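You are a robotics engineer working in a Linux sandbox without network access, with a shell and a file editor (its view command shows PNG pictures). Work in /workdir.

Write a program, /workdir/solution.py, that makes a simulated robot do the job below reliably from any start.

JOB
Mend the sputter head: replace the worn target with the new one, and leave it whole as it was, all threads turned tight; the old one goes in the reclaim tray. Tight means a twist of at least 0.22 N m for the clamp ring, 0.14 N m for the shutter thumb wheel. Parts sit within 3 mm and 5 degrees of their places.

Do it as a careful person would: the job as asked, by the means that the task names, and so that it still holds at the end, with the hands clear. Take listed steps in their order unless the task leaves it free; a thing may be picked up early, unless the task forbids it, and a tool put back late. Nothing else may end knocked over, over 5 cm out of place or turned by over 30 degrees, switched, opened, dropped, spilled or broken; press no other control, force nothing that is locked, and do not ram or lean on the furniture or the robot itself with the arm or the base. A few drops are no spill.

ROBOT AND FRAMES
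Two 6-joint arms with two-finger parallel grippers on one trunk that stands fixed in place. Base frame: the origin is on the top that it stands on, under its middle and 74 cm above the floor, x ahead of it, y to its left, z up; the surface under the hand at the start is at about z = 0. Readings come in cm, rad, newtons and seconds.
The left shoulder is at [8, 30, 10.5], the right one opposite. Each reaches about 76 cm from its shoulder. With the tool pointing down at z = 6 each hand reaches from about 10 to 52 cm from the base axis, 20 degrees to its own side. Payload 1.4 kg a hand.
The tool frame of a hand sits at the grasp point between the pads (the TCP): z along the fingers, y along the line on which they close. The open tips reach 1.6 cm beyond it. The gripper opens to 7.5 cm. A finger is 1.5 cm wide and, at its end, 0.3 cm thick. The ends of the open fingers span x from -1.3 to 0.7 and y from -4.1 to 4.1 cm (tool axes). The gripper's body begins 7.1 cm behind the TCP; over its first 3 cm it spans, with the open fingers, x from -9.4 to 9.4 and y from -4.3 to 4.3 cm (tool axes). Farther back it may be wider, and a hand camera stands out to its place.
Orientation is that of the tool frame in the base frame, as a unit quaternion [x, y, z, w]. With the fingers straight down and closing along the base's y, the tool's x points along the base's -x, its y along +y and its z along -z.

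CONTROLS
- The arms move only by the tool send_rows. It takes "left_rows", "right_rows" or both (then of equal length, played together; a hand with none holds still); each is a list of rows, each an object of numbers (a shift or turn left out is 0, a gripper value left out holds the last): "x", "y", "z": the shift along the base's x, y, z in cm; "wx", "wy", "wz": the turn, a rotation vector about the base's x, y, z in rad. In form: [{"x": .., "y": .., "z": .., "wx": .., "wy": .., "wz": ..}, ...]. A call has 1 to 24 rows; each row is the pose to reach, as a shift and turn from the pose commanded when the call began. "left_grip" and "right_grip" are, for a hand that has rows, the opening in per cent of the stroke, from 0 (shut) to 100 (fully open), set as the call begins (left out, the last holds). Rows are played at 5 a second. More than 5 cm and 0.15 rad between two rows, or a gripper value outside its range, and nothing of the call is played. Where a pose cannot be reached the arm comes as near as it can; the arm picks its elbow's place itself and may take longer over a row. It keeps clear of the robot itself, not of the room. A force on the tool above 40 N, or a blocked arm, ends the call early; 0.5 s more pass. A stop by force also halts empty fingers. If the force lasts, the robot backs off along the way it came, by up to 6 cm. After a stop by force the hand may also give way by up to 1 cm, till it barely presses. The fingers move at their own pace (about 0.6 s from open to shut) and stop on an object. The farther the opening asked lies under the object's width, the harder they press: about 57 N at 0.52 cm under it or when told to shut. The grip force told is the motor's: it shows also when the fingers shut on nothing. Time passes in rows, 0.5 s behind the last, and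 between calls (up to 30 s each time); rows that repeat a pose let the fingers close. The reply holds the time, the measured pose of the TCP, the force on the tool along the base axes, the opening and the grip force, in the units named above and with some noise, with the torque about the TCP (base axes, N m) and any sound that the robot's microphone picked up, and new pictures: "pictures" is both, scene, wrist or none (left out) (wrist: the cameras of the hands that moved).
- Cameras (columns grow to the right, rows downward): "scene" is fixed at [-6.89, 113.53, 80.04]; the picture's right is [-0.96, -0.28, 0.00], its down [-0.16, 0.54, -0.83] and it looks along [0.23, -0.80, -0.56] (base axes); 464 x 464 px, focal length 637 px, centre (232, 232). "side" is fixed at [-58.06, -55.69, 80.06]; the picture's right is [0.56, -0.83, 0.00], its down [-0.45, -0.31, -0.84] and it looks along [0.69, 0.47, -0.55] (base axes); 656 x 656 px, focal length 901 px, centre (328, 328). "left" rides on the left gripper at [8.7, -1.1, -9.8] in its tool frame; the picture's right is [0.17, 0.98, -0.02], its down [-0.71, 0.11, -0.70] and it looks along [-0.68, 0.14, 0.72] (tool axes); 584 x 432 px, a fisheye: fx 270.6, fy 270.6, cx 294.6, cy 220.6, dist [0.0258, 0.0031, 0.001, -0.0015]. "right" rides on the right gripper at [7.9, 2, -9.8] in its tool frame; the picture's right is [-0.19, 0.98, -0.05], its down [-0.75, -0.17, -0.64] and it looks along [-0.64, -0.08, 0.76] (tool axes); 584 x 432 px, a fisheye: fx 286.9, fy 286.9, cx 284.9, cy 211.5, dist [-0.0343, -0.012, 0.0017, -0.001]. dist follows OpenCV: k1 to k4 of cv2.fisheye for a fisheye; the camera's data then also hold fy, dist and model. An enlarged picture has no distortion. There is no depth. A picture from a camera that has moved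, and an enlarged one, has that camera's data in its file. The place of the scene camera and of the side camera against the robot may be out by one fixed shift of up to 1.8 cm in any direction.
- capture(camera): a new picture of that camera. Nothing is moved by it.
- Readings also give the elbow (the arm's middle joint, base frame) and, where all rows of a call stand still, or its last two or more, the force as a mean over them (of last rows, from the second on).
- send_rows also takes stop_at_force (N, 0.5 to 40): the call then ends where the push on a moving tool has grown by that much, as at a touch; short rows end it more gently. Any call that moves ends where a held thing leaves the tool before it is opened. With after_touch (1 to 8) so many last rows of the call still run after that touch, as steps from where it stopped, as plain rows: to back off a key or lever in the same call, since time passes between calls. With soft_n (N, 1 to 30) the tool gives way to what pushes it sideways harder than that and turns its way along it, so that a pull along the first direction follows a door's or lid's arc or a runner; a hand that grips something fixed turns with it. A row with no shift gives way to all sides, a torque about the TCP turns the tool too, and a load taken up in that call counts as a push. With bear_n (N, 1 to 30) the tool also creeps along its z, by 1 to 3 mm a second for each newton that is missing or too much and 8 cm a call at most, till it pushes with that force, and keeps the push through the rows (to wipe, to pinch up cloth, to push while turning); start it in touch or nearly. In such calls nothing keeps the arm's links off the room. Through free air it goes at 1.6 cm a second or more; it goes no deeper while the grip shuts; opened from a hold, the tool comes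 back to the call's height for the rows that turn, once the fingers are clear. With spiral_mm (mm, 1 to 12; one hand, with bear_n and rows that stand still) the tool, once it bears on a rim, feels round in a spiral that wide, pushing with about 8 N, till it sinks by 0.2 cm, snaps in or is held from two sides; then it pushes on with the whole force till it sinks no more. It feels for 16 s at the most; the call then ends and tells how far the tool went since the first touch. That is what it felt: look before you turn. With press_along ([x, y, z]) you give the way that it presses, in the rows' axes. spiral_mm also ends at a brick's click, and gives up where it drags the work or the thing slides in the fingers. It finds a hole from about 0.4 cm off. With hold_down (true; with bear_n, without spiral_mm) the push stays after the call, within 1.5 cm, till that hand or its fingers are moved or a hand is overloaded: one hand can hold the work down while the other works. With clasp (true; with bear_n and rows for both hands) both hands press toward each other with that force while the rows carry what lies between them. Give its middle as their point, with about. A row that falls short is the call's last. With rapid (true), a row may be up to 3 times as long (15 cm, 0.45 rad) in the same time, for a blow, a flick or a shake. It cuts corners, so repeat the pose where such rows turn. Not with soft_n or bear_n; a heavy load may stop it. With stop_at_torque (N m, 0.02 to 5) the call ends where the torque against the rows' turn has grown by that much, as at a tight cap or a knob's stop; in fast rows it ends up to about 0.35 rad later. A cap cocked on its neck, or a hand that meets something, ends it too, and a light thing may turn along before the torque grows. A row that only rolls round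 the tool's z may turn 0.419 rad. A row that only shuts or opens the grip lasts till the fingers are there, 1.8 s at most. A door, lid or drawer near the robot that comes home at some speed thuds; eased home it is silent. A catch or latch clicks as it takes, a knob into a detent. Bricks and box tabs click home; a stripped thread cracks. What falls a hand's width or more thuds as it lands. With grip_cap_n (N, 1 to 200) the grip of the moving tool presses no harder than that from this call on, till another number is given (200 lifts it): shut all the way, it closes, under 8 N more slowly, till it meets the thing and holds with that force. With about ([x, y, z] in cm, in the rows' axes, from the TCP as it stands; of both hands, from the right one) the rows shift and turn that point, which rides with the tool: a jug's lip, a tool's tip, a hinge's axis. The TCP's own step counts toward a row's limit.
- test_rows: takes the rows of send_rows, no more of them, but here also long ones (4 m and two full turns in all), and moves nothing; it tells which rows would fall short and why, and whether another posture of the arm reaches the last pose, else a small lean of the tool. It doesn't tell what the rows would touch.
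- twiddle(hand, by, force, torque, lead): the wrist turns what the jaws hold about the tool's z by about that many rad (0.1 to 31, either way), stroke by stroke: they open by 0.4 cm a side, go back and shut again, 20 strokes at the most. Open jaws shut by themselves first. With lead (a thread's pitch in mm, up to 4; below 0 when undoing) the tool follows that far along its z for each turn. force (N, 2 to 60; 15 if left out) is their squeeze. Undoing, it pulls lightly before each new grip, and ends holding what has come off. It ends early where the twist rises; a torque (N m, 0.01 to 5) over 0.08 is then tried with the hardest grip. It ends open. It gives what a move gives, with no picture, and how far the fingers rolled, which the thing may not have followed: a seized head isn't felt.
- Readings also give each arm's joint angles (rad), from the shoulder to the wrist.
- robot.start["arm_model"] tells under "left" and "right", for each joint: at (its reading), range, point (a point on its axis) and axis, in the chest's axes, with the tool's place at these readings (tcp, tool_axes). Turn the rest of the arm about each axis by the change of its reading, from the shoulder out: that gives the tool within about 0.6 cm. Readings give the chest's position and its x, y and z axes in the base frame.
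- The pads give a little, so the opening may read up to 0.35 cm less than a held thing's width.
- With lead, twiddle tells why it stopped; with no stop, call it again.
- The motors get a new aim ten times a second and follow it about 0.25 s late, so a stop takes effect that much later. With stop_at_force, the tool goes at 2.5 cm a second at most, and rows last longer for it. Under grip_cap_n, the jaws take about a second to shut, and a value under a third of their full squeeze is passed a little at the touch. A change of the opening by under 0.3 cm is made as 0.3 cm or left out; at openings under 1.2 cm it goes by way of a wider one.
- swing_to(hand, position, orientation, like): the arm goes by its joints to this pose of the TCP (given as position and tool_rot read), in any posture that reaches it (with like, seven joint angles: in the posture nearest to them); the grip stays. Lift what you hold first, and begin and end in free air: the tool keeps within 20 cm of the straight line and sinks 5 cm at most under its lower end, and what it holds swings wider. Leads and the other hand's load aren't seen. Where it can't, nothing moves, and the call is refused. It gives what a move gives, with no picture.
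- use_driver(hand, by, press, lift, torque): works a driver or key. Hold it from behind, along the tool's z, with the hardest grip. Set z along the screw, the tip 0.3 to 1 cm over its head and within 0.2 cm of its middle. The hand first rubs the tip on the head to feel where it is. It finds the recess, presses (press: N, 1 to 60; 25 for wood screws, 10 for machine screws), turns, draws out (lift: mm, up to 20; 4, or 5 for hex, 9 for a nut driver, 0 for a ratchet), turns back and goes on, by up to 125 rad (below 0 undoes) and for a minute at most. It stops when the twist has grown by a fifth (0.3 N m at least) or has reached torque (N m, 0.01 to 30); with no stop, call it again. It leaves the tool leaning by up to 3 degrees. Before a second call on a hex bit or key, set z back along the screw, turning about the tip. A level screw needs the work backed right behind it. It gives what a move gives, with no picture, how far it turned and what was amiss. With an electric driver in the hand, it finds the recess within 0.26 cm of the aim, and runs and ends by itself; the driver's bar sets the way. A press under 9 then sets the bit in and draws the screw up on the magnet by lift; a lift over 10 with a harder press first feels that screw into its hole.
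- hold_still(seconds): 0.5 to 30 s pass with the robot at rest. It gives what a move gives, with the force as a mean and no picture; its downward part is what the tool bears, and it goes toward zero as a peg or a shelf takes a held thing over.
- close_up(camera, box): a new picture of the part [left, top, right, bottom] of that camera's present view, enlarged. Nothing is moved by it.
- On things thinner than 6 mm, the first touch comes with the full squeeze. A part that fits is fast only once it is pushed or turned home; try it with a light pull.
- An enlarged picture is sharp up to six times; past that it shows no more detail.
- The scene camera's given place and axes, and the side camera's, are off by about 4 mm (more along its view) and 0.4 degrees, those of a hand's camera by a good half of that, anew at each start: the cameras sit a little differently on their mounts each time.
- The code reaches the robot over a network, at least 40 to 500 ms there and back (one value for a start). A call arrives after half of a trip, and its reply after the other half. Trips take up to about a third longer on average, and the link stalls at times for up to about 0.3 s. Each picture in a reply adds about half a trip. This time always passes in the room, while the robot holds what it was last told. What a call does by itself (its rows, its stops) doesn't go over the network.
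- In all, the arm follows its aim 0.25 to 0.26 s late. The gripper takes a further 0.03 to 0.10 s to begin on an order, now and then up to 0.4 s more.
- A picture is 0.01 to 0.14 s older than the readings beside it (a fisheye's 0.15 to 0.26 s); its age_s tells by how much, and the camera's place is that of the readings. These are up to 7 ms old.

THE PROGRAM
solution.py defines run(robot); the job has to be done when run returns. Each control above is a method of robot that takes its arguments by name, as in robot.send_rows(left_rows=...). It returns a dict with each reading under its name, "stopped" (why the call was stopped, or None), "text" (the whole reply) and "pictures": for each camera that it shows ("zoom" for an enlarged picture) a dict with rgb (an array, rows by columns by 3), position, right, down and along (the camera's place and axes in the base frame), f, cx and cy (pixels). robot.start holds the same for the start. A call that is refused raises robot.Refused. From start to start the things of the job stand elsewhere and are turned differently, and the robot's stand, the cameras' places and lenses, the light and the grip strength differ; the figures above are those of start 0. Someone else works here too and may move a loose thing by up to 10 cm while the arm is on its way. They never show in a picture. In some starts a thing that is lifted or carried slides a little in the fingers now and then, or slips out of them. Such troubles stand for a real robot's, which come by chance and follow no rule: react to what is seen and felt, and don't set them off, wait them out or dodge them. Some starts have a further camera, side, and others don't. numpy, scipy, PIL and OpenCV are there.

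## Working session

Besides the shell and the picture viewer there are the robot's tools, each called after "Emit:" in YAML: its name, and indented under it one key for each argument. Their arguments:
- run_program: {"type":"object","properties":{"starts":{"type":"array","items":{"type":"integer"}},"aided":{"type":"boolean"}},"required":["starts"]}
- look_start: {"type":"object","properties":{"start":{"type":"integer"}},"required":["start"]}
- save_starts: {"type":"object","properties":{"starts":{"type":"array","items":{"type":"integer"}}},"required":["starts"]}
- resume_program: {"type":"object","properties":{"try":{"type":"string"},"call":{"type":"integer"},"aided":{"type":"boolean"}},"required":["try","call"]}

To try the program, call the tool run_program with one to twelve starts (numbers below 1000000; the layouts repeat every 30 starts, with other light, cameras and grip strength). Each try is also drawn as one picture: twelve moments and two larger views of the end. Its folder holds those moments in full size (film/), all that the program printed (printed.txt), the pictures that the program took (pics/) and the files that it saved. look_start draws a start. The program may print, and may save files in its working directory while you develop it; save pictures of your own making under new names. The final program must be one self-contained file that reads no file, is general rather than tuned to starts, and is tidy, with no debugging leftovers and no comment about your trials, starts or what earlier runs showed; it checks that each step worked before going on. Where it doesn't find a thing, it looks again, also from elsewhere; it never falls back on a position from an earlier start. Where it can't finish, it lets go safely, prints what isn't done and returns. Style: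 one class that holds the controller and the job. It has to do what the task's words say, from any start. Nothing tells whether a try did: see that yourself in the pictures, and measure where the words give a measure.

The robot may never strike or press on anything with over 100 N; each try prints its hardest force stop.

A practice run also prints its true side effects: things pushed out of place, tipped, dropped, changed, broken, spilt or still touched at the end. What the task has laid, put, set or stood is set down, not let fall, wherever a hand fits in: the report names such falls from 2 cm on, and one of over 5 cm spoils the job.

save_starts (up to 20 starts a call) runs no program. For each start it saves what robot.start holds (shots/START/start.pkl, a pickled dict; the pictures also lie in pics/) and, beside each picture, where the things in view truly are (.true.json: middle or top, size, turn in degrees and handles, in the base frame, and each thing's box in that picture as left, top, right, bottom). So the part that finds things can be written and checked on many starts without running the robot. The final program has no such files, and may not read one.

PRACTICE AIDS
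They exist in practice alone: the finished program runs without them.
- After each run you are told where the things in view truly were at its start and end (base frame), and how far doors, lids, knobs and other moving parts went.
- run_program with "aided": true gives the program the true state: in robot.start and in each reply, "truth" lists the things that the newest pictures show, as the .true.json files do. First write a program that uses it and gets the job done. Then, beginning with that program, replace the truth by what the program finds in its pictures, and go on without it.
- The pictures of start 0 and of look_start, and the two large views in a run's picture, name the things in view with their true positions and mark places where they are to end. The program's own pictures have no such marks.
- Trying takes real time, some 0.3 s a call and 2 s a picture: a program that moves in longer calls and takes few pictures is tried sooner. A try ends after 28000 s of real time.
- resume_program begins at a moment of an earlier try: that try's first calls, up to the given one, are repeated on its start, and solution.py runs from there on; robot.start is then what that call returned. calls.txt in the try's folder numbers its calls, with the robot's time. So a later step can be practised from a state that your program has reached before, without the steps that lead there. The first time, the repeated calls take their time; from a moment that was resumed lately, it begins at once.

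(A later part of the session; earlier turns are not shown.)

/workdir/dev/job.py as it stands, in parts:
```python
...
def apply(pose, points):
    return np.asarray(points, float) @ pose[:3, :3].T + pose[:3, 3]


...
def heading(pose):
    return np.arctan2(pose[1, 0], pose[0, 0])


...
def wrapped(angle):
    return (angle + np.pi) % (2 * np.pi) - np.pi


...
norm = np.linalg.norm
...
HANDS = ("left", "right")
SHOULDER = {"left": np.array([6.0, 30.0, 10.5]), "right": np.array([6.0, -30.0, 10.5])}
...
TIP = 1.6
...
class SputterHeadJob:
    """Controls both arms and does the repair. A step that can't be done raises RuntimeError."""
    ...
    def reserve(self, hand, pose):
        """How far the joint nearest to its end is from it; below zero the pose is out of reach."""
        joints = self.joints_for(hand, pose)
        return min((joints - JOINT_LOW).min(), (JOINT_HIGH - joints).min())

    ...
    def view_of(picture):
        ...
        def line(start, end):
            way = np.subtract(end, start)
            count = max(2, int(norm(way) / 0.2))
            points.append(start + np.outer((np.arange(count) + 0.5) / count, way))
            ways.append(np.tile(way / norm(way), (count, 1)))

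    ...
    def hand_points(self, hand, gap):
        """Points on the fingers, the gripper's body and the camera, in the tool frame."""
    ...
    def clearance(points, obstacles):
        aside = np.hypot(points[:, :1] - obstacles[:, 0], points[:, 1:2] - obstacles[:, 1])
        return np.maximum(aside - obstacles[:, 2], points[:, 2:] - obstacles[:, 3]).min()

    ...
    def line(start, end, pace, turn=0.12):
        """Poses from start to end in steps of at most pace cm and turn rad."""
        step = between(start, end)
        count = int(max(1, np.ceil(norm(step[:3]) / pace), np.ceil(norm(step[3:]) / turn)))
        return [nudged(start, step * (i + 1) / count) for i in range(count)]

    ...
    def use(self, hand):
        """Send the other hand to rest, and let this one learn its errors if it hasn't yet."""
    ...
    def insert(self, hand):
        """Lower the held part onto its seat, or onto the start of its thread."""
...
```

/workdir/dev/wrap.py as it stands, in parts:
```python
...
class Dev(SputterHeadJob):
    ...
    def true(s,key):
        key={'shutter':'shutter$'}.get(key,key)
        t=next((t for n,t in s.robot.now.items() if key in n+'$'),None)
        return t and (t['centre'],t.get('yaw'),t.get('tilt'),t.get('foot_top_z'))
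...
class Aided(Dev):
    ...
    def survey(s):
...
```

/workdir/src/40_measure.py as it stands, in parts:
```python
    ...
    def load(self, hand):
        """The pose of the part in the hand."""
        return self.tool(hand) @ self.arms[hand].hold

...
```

View /workdir/v/a.jpg

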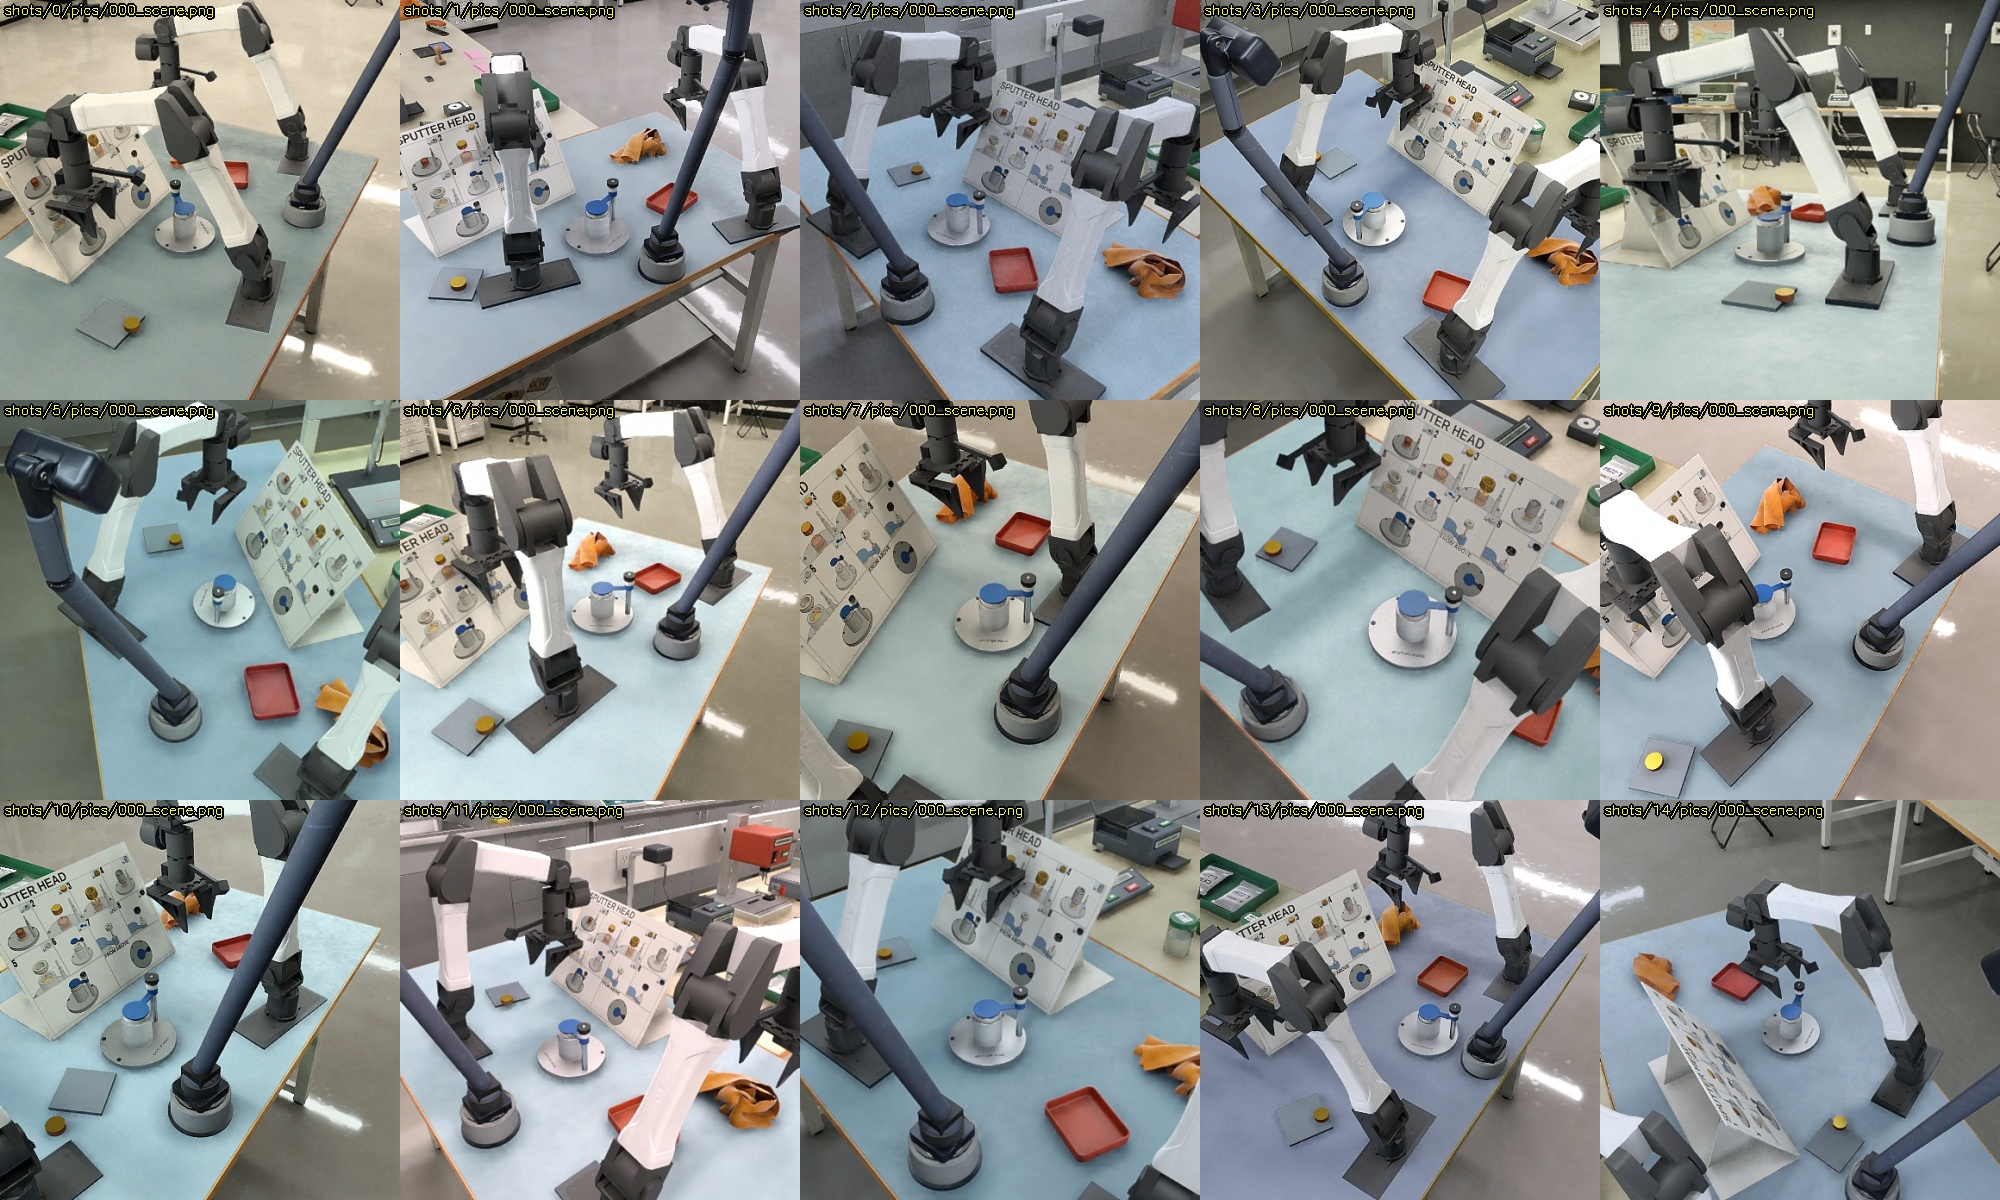

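View /workdir/v/b.jpg

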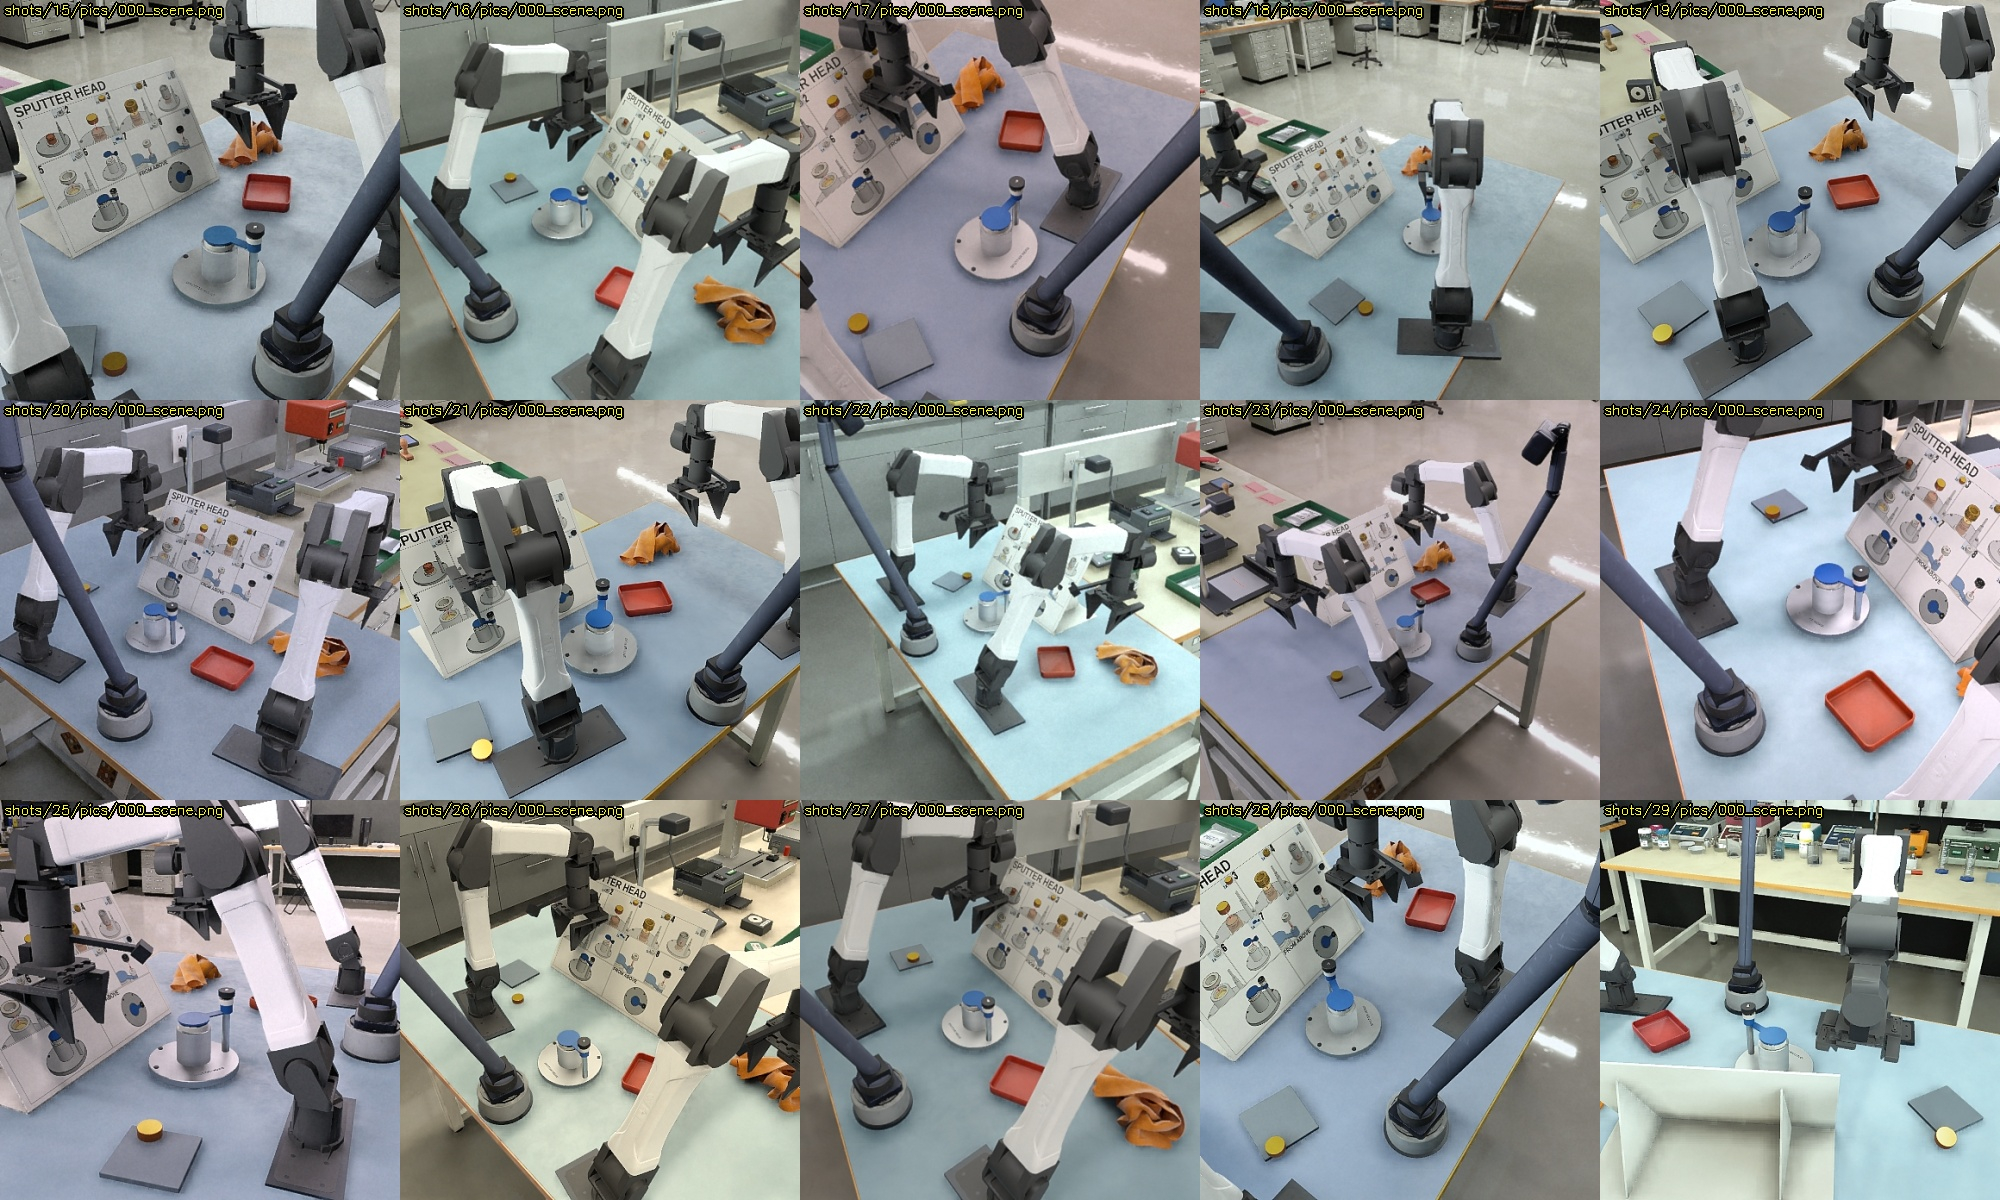

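```bash
cd /workdir && cat > /tmp/s.py <<'E'
import pickle,glob,cv2,numpy as np,sys
sys.path.insert(0,'dev')
rows=[]
for f in ['019_start1','019_start14','019_start21','019_start26','019_start29']:
    d=pickle.load(open(f'runs/{f}/survey.pkl','rb'))
    rows.append(np.hstack([cv2.resize(r['view']['image'][...,::-1],(340,252),interpolation=cv2.INTER_AREA) for r in d['rec'][:6]]))
cv2.imwrite('v/a.jpg',np.vstack(rows))
E
python3 /tmp/s.py; python3 - <<'E'
import json,numpy as np
for i in range(30):
    T={}
    for c in ('scene','side','left','right'):
        d=json.load(open(f'/workdir/shots/{i}/pics/000_{c}.true.json'))
        for t in (d if isinstance(d,list) else d.get('things',d)): T[t['name']]=t
    if i==0: print(list(T), T['head flange'], [t for n,t in T.items() if 'leaf' in n])
    g=lambda k: next((t for n,t in T.items() if k in n),None)
    f=g('flange');n=g('new target');tr=g('tray')
    print(i,'head',f['centre'][:2],f['yaw'],f['foot_top_z'][0],'new',n and (n['centre'],n.get('tilt')),'tray',tr and (tr['centre'][:2],tr['yaw'],tr['size']))
E
```

```text
['head flange', 'new target', 'aperture ring', 'shutter', 'friction collar', 'cathode shield', 'shutter thumb wheel', 'spu scrap', 'orange duster', 'leaflet', 'spares board', 'reclaim tray', 'jar lid', 'sample jar', 'code reader book-in key'] {'name': 'head flange', 'centre': [26.0, 16.2, 6.0], 'size': [14.4, 14.4, 12.0], 'yaw': -52.0, 'tilt': 0, 'foot_top_z': [0.0, 12.0]} [{'name': 'leaflet', 'centre': [49.2, 16.6, 13.1], 'size': [41.6, 19.1, 26.3], 'yaw': -103.0, 'tilt': 0, 'foot_top_z': [0.0, 26.3], 'box': [454, 14, 589, 242]}]
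0 head [26.0, 16.2] -52.0 0.0 new ([27.0, 47.1, 1.4], 0) tray ([21.7, -12.3], -79.0, [11.4, 9.6, 2.4])
1 head [15.7, 9.9] -57.0 -0.7 new ([9.5, 44.2, 0.7], 0) tray ([21.7, -13.5], -63.0, [11.9, 9.4, 2.3])
2 head [24.4, 10.7] -78.0 -0.9 new ([33.9, 37.1, 0.5], 0) tray ([21.3, -9.4], -129.0, [11.8, 9.2, 2.5])
3 head [17.5, 10.9] -162.0 -0.9 new ([19.9, 41.2, 0.6], 0) tray ([16.8, -18.1], -64.0, [11.3, 9.4, 2.4])
4 head [26.8, 19.6] -108.0 -1.0 new ([16.5, 42.2, 0.4], 0) tray ([25.9, -14.0], -104.0, [11.4, 9.5, 2.4])
5 head [28.8, 12.2] -154.0 -0.3 new ([35.9, 35.4, 1.1], 0) tray ([17.5, -10.8], -130.0, [12.0, 9.7, 2.5])
6 head [19.5, 4.3] -139.0 -0.3 new ([11.7, 43.6, 1.1], 0) tray ([19.4, -17.9], -97.0, [11.7, 9.6, 2.4])
7 head [15.1, -13.8] -150.0 -0.7 new ([19.1, 18.7, 0.7], 0) tray ([23.7, -39.7], -87.0, [11.3, 9.4, 2.4])
8 head [28.0, -1.7] -47.0 0.0 new ([17.9, 31.3, 1.5], 0) tray ([32.1, -25.1], -65.0, [11.6, 9.2, 2.3])
9 head [24.1, 10.8] -111.0 -0.8 new ([14.6, 47.4, 0.6], 0) tray ([26.1, -15.9], -61.0, [11.6, 9.3, 2.4])
10 head [20.0, -3.0] -72.0 -0.4 new ([13.9, 19.3, 0.3], 0) tray ([26.8, -40.8], -109.0, [11.6, 9.6, 2.4])
11 head [23.5, 6.3] -100.0 -0.6 new ([23.2, 35.7, 0.8], 0) tray ([21.3, -19.0], -101.0, [11.8, 9.2, 2.4])
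12 head [22.7, 11.3] -45.0 -0.7 new ([28.2, 45.4, 0.7], 0) tray ([17.8, -12.9], -115.0, [11.1, 9.3, 2.3])
13 head [14.8, 0.5] -166.0 0.0 new ([21.6, 32.5, 1.3], 0) tray ([21.5, -18.2], -94.0, [11.7, 9.5, 2.4])
14 head [36.6, -25.9] -78.0 -0.9 new ([12.9, -9.4, 0.5], 0) tray ([58.9, -32.9], -1.0, [11.8, 9.7, 2.3])
15 head [21.4, -4.0] -162.0 -0.2 new ([14.7, 18.9, 0.5], 0) tray ([36.2, -27.9], -46.0, [11.5, 9.4, 2.4])
16 head [30.3, 16.8] -70.0 -0.7 new ([29.9, 40.3, 0.7], 0) tray ([26.2, -12.1], -69.0, [11.2, 10.0, 2.4])
17 head [14.9, -10.4] -95.0 -0.6 new ([26.7, 15.1, 0.0], 0) tray ([26.0, -41.7], -69.0, [11.5, 9.8, 2.4])
18 head [37.5, -27.2] 4.0 -0.2 new ([12.1, -11.3, 0.4], 0) tray ([53.2, -36.5], -23.0, [11.2, 9.3, 2.4])
19 head [22.0, 12.5] -80.0 -0.4 new ([16.0, 42.0, 1.1], 0) tray ([28.2, -11.7], -110.0, [11.1, 9.5, 2.4])
20 head [26.0, 11.0] -100.0 -0.6 new ([32.9, 39.3, 0.8], 0) tray ([23.2, -9.0], -92.0, [11.7, 9.4, 2.4])
21 head [22.9, 12.0] -37.0 -0.4 new ([11.4, 41.6, 0.7], 15) tray ([31.4, -5.3], -109.0, [11.1, 9.8, 2.4])
22 head [23.2, 1.3] -9.0 -0.7 new ([29.0, 26.0, 0.7], 0) tray ([28.7, -26.8], -117.0, [11.3, 9.3, 2.4])
23 head [17.9, 10.3] -98.0 -0.3 new ([23.8, 34.2, 1.2], 0) tray ([27.5, -16.3], -107.0, [11.1, 9.5, 2.4])
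24 head [26.3, 14.1] -67.0 -0.4 new ([30.7, 44.8, 1.1], 0) tray ([19.6, -9.0], -85.0, [11.5, 9.8, 2.3])
25 head [27.7, 16.8] -132.0 -0.3 new ([26.0, 37.6, 1.1], 0) tray ([18.8, -14.5], -123.0, [11.9, 10.0, 2.3])
26 head [16.1, 2.2] -85.0 -0.4 new ([15.3, 29.0, 0.2], 0) tray ([28.8, -12.0], -59.0, [11.8, 9.9, 2.4])
27 head [26.1, 6.5] -97.0 -0.8 new ([27.6, 37.5, 0.6], 0) tray ([24.0, -13.3], -63.0, [12.0, 9.3, 2.3])
28 head [23.4, -8.2] -31.0 -0.1 new ([15.3, 17.1, 1.4], 0) tray ([29.6, -45.7], -70.0, [11.8, 9.6, 2.4])
29 head [23.9, 12.6] -120.0 -0.8 new ([36.8, 45.4, 0.4], 21) tray ([16.4, -15.2], -130.0, [11.6, 9.2, 2.4])
```

View /workdir/v/a.jpg

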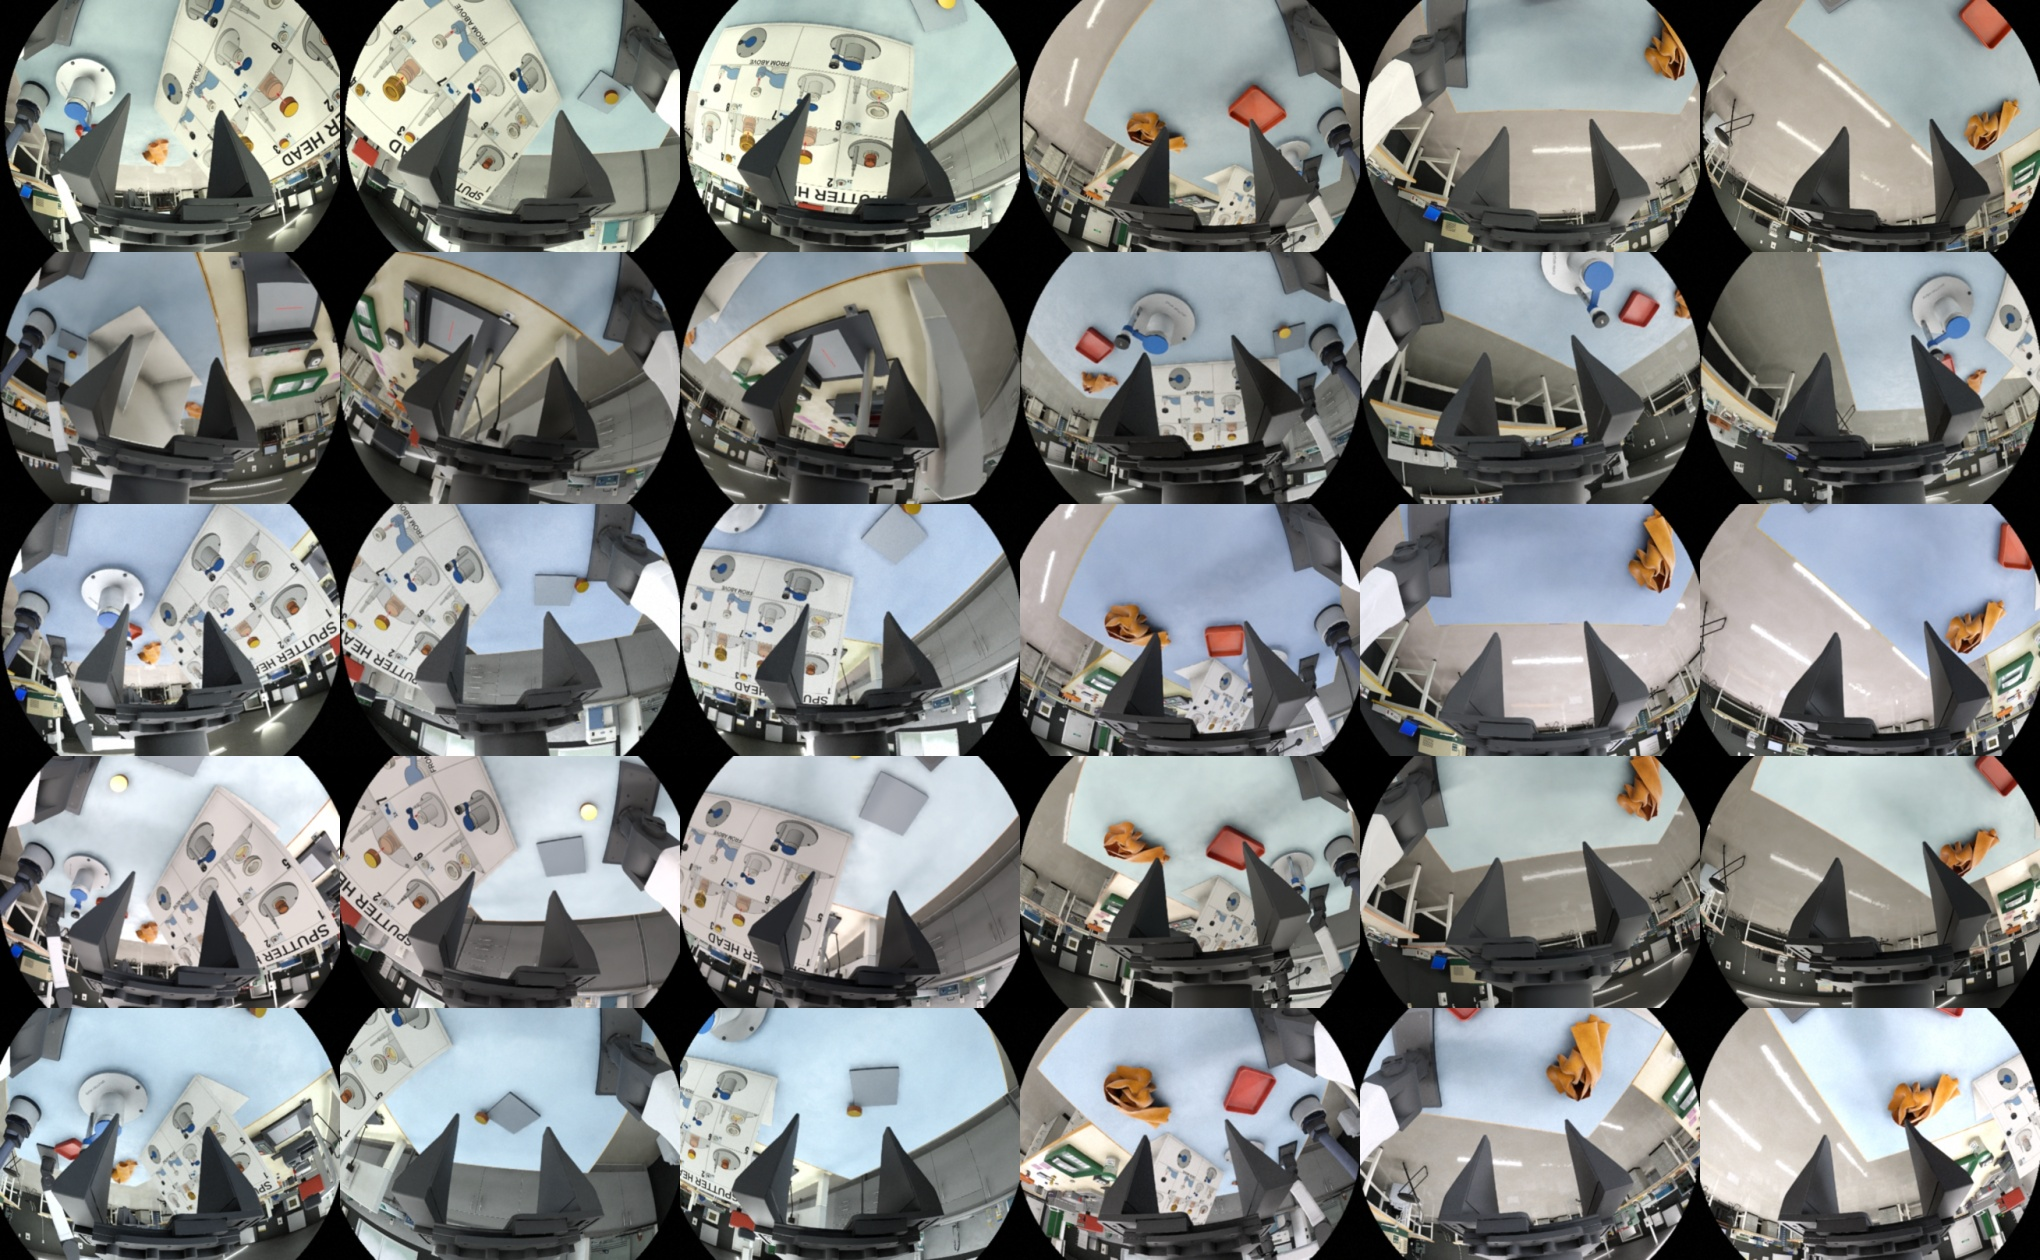

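```bash
cd /workdir && cat solution.py; ls runs/020_start0 runs/020_start2 runs/020_start3; ls /tmp/*.py; python3 - <<'E'
import pickle,sys,numpy as np
sys.path.insert(0,'/workdir/dev')
from job import *
np.set_printoptions(precision=2,suppress=True,linewidth=200)
class R: pass
for i in range(30):
    r=R();r.start=pickle.load(open(f'/workdir/shots/{i}/start.pkl','rb'));j=SputterHeadJob(r)
    print(i,*[ (j.arms[h].read[:3,3],j.arms[h].mount[:3,3]) for h in HANDS]) if i%2==0 or i in(1,3) else 0
print([x['range'] for x in r.start['arm_model']['left']['joints']] if 'joints' in r.start['arm_model']['left'] else r.start['arm_model']['left'])
E
```

```text
import sys; sys.path.insert(0,'/workdir/dev')
from wrap import *
def run(robot):
    j=Aided(robot);j.cheat()
    for h in HANDS: j.move(h,raised(j.tool(h),6),2)
    for h in HANDS: j.travel(h,j.rest_pose(h))
    rng=np.random.default_rng(int(j.state[0]*10));out=[]
    for h in HANDS:
        j.travel(h,j.high_pose(h,0,22,0,17),4.3);arm=j.arms[h];n=0
        while n<300:
            b=rng.uniform(-1.7,1.7);r=rng.uniform(7.5,19)
            roll=rng.uniform(-2,2);lean=rng.choice([-0.45,-0.3,-0.15,0,0.2,0.45]);z=rng.choice([0.3,0.3,1,3,6,10]);side=rng.choice([0,0,0.15,-0.15])
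            tips=np.r_[SHOULDER[h][:2]+r*np.array([np.cos(b),np.sin(b)]),z]
            p=j.hand_pose(tips,b+np.pi+roll,lean);p=swung(p,tips,p[:3,0]*side)
            if j.reserve(h,p)<0.0: continue
            c=j.clearance(apply(p,j.hand_points(h,4.3)),j.base_of(h))
            if not -2.2<c<2.8: continue
            ps=[j.eased(h,j.high_pose(h,b,26,0,12)),j.eased(h,j.high_pose(h,b,26,roll*0.9,10)),p]
            ps[2:2]=[frame(9*np.array([np.cos(b),np.sin(b),0.3]))@p]
            if j.reserve(h,ps[2])<0 or max(norm(between(arm.aim,q)[3:]) for q in ps)>3: continue
            rows=[dict(zip(("x","y","z","wx","wy","wz"),map(float,between(arm.aim,q)))) for q in ps]
            t=robot.test_rows(**{h+'_rows':rows})['text'];n+=1
            out.append((h,p,c,t))
        j.travel(h,j.rest_pose(h))
    j.checkpoint();pickle.dump((out,j.arms),open('probe.pkl','wb'))
runs/020_start0:
calls.log
calls.txt
ck8.pkl
film
film.png
fits
log.txt
pics
printed.txt
probe.pkl
solution.py

runs/020_start2:
calls.log
calls.txt
ck8.pkl
film
film.png
fits
log.txt
pics
printed.txt
probe.pkl
solution.py

runs/020_start3:
calls.log
calls.txt
ck8.pkl
film
film.png
fits
log.txt
pics
printed.txt
probe.pkl
solution.py
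/tmp/s.py
0 (array([39.72, 29.68, 10.96]), array([ 8.8 , -1.12, -9.94])) (array([ 39.68, -29.64,  11.77]), array([ 7.91,  2.08, -9.81]))
1 (array([29.5 , 24.42, 14.55]), array([ 7.69, -1.48, -9.77])) (array([ 39.71, -29.67,  11.56]), array([ 8.3 ,  1.35, -9.72]))
2 (array([39.7 , 29.68, 10.95]), array([ 8.59, -1.65, -9.89])) (array([ 39.69, -29.61,  11.75]), array([ 8.5 ,  1.68, -9.78]))
3 (array([39.39, 29.61, 11.3 ]), array([ 8.38, -1.76, -9.85])) (array([ 39.48, -29.66,  12.09]), array([  7.94,   1.74, -10.04]))
4 (array([39.74, 29.62, 10.94]), array([ 8.08, -2.22, -9.57])) (array([ 39.63, -29.58,  11.8 ]), array([ 7.8 ,  1.6 , -9.59]))
6 (array([29.83, 24.32, 12.93]), array([ 8.48, -1.57, -9.83])) (array([ 39.67, -29.69,  11.76]), array([ 7.96,  2.16, -9.84]))
8 (array([30.62, 29.64, 11.73]), array([ 8.3 , -1.67, -9.82])) (array([ 39.71, -29.67,  11.71]), array([ 7.55,  1.73, -9.48]))
10 (array([39.71, 29.59, 11.56]), array([ 8.05, -1.1 , -9.63])) (array([ 30.57, -29.65,  12.35]), array([ 8.13,  2.1 , -9.99]))
12 (array([39.67, 29.57, 12.53]), array([  7.94,  -1.51, -10.03])) (array([ 39.62, -29.64,  11.77]), array([ 8.11,  1.64, -9.98]))
14 (array([39.71, 29.67, 11.23]), array([ 8.14, -2.  , -9.96])) (array([ 39.88, -29.93,  11.97]), array([ 7.56,  1.75, -9.63]))
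16 (array([39.59, 29.66, 10.94]), array([ 8.47, -1.17, -9.67])) (array([ 39.73, -29.62,  11.79]), array([ 8.18,  2.28, -9.47]))
18 (array([39.7 , 29.6 , 11.27]), array([ 8.12, -2.08, -9.78])) (array([ 39.62, -29.4 ,  12.  ]), array([ 7.63,  1.86, -9.54]))
20 (array([39.62, 29.59, 10.99]), array([ 8.09, -1.7 , -9.67])) (array([ 39.8 , -29.58,  11.75]), array([ 7.93,  1.16, -9.52]))
22 (array([30.48, 29.64, 12.57]), array([ 8.29, -1.07, -9.55])) (array([ 39.75, -29.6 ,  11.76]), array([ 8.  ,  1.29, -9.58]))
24 (array([39.7 , 29.62, 11.39]), array([  8.06,  -1.34, -10.07])) (array([ 39.76, -29.64,  11.71]), array([ 8.44,  1.95, -9.94]))
26 (array([30.47, 29.65, 13.47]), array([ 8.42, -2.12, -9.93])) (array([ 39.7 , -29.63,  11.74]), array([ 7.88,  1.53, -9.76]))
28 (array([39.76, 29.61, 11.59]), array([ 8.55, -1.28, -9.73])) (array([ 30.5 , -29.67,  12.43]), array([ 7.68,  1.21, -9.62]))
{'at': [0.00873, 0.08378, 0.00017, 1.72194, 1.35822, 1.56661, 0.0075], 'range': [[-2.58309, 3.01942], [-1.53589, 2.05949], [0.0, 0.0], [0.03491, 3.05433], [-1.53589, 1.53589], [0.03491, 3.10669], [-2.05949, 2.05949]], 'point': [[6.0, 30.0, -4.09], [8.0, 29.98, 0.0], [8.0, 29.98, 0.0], [10.21, 29.96, 26.31], [35.43, 29.74, 26.44], [39.22, 29.71, 18.96], [35.19, 29.73, 15.52]], 'axis': [[0.0, 0.0, -1.0], [0.0087, 1.0, 0.0], [0.0, 0.0, 0.0], [0.0087, 1.0, 0.0], [0.0087, 1.0, 0.0], [0.9997, -0.0087, -0.0222], [0.0223, 0.004, 0.9997]], 'slides': [False, False, False, False, False, False, False], 'tcp': [30.5, 29.68, 2.52], 'tool_axes': [[-0.9998, 0.0013, 0.0223], [0.0012, 1.0, -0.004], [-0.0223, -0.004, -0.9997]]}
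```

```bash
cd /workdir && cat > /tmp/p.py <<'E'
import pickle,sys,numpy as np
sys.path.insert(0,'/workdir/dev')
from job import *
np.set_printoptions(precision=2,suppress=True,linewidth=200)
def base(hand):
    x,y,_=SHOULDER[hand]
    return np.array([(x,y,6.25,11.6),(x,y,4.6,17.2),(x,y-6.7,4.3,5.8),(x,y+6.7,4.3,5.8)])
R=[]
for s in (0,2,3):
    out,arms=pickle.load(open(f'runs/020_start{s}/probe.pkl','rb'))
    j=SputterHeadJob.__new__(SputterHeadJob); j.__dict__.update(pickle.load(open(f'runs/020_start{s}/ck8.pkl','rb')))
    for h,p,c,t in out:
        tips=apply(p,(0,0,TIP));o=tips-SHOULDER[h];b=np.arctan2(o[1],o[0])
        ok='every row' in t
        if not ok and 'row 4' not in t: continue
        roll=wrapped(heading(p)-b-np.pi);lean=-np.arcsin(p[2,0]);side=np.arcsin(p[2,1])
        R.append((ok,norm(o[:2]),tips[2],b,roll,lean,side,j.clearance(apply(p,j.hand_points(h,4.3)),base(h)),j.reserve(h,p),h=='left'))
R=np.array(R)
for lo in np.arange(-3,3,.5):
    m=(R[:,7]>=lo)&(R[:,7]<lo+.5);print(lo,m.sum(),R[m,0].sum(), 'neg lean',(m&(R[:,5]<-.1)).sum(),R[m&(R[:,5]<-.1),0].sum())
m=(R[:,1]<12.5)&(R[:,2]<3.5)&(R[:,0]==1);print(R[m][np.argsort(R[m][:,1])][:30])
E
python3 /tmp/p.py
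```

```text
-3.0 97 0.0 neg lean 45 0.0
-2.5 115 0.0 neg lean 45 0.0
-2.0 119 3.0 neg lean 46 0.0
-1.5 159 8.0 neg lean 60 1.0
-1.0 178 31.0 neg lean 71 5.0
-0.5 194 82.0 neg lean 90 38.0
0.0 176 132.0 neg lean 81 62.0
0.5 205 193.0 neg lean 97 89.0
1.0 164 163.0 neg lean 88 87.0
1.5 108 108.0 neg lean 61 61.0
2.0 78 78.0 neg lean 58 58.0
2.5 30 29.0 neg lean 22 21.0
[[ 1.    7.65  3.   -0.41 -0.08 -0.45 -0.13 -0.06  0.26  0.  ]
 [ 1.    7.71  0.3   0.37  0.48 -0.45  0.   -1.16  0.4   1.  ]
 [ 1.    7.76  3.    0.19 -0.73 -0.3   0.   -0.23  0.3   0.  ]
 [ 1.    7.88  3.    0.35  0.46 -0.45  0.    0.21  0.27  1.  ]
 [ 1.    7.99  0.3   0.31 -0.89 -0.3   0.   -0.27  0.41  0.  ]
 [ 1.    8.08  0.3  -0.82  0.78 -0.3   0.    0.    0.42  1.  ]
 [ 1.    8.23  1.    0.17  0.71 -0.3   0.    0.28  0.41  1.  ]
 [ 1.    8.26  1.    0.22 -0.7  -0.15  0.   -0.34  0.4   0.  ]
 [ 1.    8.26  3.    0.8  -0.88 -0.45 -0.13  0.16  0.26  1.  ]
 [ 1.    8.3   3.    0.09 -0.44 -0.15  0.   -0.75  0.33  0.  ]
 [ 1.    8.37  0.3  -0.96  0.91 -0.45 -0.13 -0.01  0.44  1.  ]
 [ 1.    8.48  0.3   0.1  -0.48 -0.3   0.   -0.41  0.44  0.  ]
 [ 1.    8.54  1.   -0.29 -0.57 -0.15 -0.15  0.72  0.41  0.  ]
 [ 1.    8.56  0.3   1.04 -1.15 -0.45  0.13 -0.5   0.39  0.  ]
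 [ 1.    8.56  0.3  -0.04 -0.84 -0.45 -0.13  0.52  0.39  0.  ]
 [ 1.    8.84  0.3  -0.12 -1.39 -0.45  0.   -0.61  0.39  1.  ]
 [ 1.    8.86  0.3   0.31 -0.44  0.   -0.15 -0.59  0.37  0.  ]
 [ 1.    8.92  3.   -0.4   0.11 -0.45  0.    0.24  0.27  1.  ]
 [ 1.    9.07  1.   -0.04 -0.91 -0.15  0.   -0.5   0.4   0.  ]
 [ 1.    9.09  1.    0.96 -0.96 -0.3  -0.14  0.74  0.39  1.  ]
 [ 1.    9.11  1.    0.24  0.78 -0.45  0.    1.02  0.38  1.  ]
 [ 1.    9.16  0.3   1.   -1.24 -0.3  -0.14 -0.09  0.42  1.  ]
 [ 1.    9.16  0.3   0.83 -0.61 -0.3  -0.14  1.26  0.43  0.  ]
 [ 1.    9.23  0.3   0.78 -1.13 -0.45  0.    0.67  0.44  0.  ]
 [ 1.    9.27  0.3  -0.01  0.46 -0.45  0.    0.02  0.4   1.  ]
 [ 1.    9.34  1.   -0.12  0.91 -0.3   0.14  1.11  0.39  1.  ]
 [ 1.    9.36  3.    0.55 -0.58 -0.15  0.15 -0.33  0.36  0.  ]
 [ 1.    9.4   1.   -0.17 -0.93 -0.15  0.   -0.26  0.4   0.  ]
 [ 1.    9.48  0.3   0.39 -0.85 -0.3  -0.14  1.36  0.43  0.  ]
 [ 1.    9.56  1.    0.01  0.23 -0.45  0.13  0.82  0.35  1.  ]]
```

```bash
cd /workdir && cat > dev/data.py <<'E'
import pickle,sys,json,glob,numpy as np,cv2
sys.path.insert(0,'/workdir/dev')
from job import *
np.set_printoptions(precision=2,suppress=True,linewidth=200)
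class R: pass
def shot(i,cls=SputterHeadJob):
    r=R();r.start=pickle.load(open(f'/workdir/shots/{i}/start.pkl','rb'));j=cls(r);T={}
    for c in r.start['pictures']:
        d=json.load(open(f'/workdir/shots/{i}/pics/000_{c}.true.json'))
        for t in (d if isinstance(d,list) else d.get('things',d)): T[t['name']]=t
    return j,T
def survey(f,cls=SputterHeadJob):
    d=pickle.load(open(f,'rb'));j=cls.__new__(cls)
    ck=sorted(glob.glob(f.replace('survey.pkl','ck*.pkl')),key=lambda s:int(s.split('ck')[-1][:-4]))[0]
    j.__dict__.update(pickle.load(open(ck,'rb')));j.robot=R();j.robot.start=j._start
    V=[]
    for r in d['rec']:
        v=Record(**r['view']);v.image=v.image.astype(np.float32);v.cam=r['cam'];v.arm=r['arm'];V.append(v)
    return j,V,d['truth']
E
cat > /tmp/c.py <<'E'
import sys;sys.path.insert(0,'/workdir/dev')
from data import *
import matplotlib; matplotlib.use('Agg'); import matplotlib.pyplot as plt
E
python3 /tmp/c.py; cat > /tmp/c.py <<'E'
import sys;sys.path.insert(0,'/workdir/dev')
from data import *
im=np.full((900,900,3),255,np.uint8)
def P(u,v): return int(400+u*300),int(300-v*250)
for k in np.arange(-2.5,2.6,.5):
    cv2.line(im,P(k,-3),P(k,3),(200,200,200));cv2.line(im,P(-3,k),P(3,k),(200,200,200));cv2.putText(im,str(k),P(k,0),0,.4,0);cv2.putText(im,str(k),P(0,k),0,.4,0)
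tiles=[]
for i in range(30):
    j,T=shot(i);f=T['head flange'];k=(f['size'][0]+f['size'][2])/27.5
    for c,p in j.robot.start['pictures'].items():
        v=j.view_of(p);d={t['name']:t for t in json.load(open(f'/workdir/shots/{i}/pics/000_{c}.true.json'))}
        for n in ('shutter','new target','reclaim tray','orange duster'):
            if n in d and 'box' in d[n]:
                l,t,r,b=np.clip(d[n]['box'],0,9999);a=v.image[t:b,l:r].reshape(-1,3)
                if len(a)==0: continue
                for x in a[np.random.randint(len(a),size=60)]:
                    L=np.log(x+10);cv2.circle(im,P(L[0]-L[1],L[2]-L[1]),1,x[::-1].tolist(),-1)
                if n=='new target': tiles.append(cv2.resize(v.image[max(t-5,0):b+5,max(l-5,0):r+5,::-1],(75,75)).astype(np.uint8))
while len(tiles)%12: tiles.append(tiles[0]*0)
m=np.hstack([np.vstack(tiles[i:i+12]) for i in range(0,len(tiles),12)])
cv2.imwrite('v/a.jpg',np.hstack([im,m]))
E
python3 /tmp/c.py
```

```text
Traceback (most recent call last):
  File "/tmp/c.py", line 3, in <module>
    import matplotlib; matplotlib.use('Agg'); import matplotlib.pyplot as plt
    ^^^^^^^^^^^^^^^^^
ModuleNotFoundError: No module named 'matplotlib'
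Traceback (most recent call last):
  File "/tmp/c.py", line 11, in <module>
    v=j.view_of(p);d={t['name']:t for t in json.load(open(f'/workdir/shots/{i}/pics/000_{c}.true.json'))}
                      ~^^^^^^^^
TypeError: string indices must be integers, not 'str'
```

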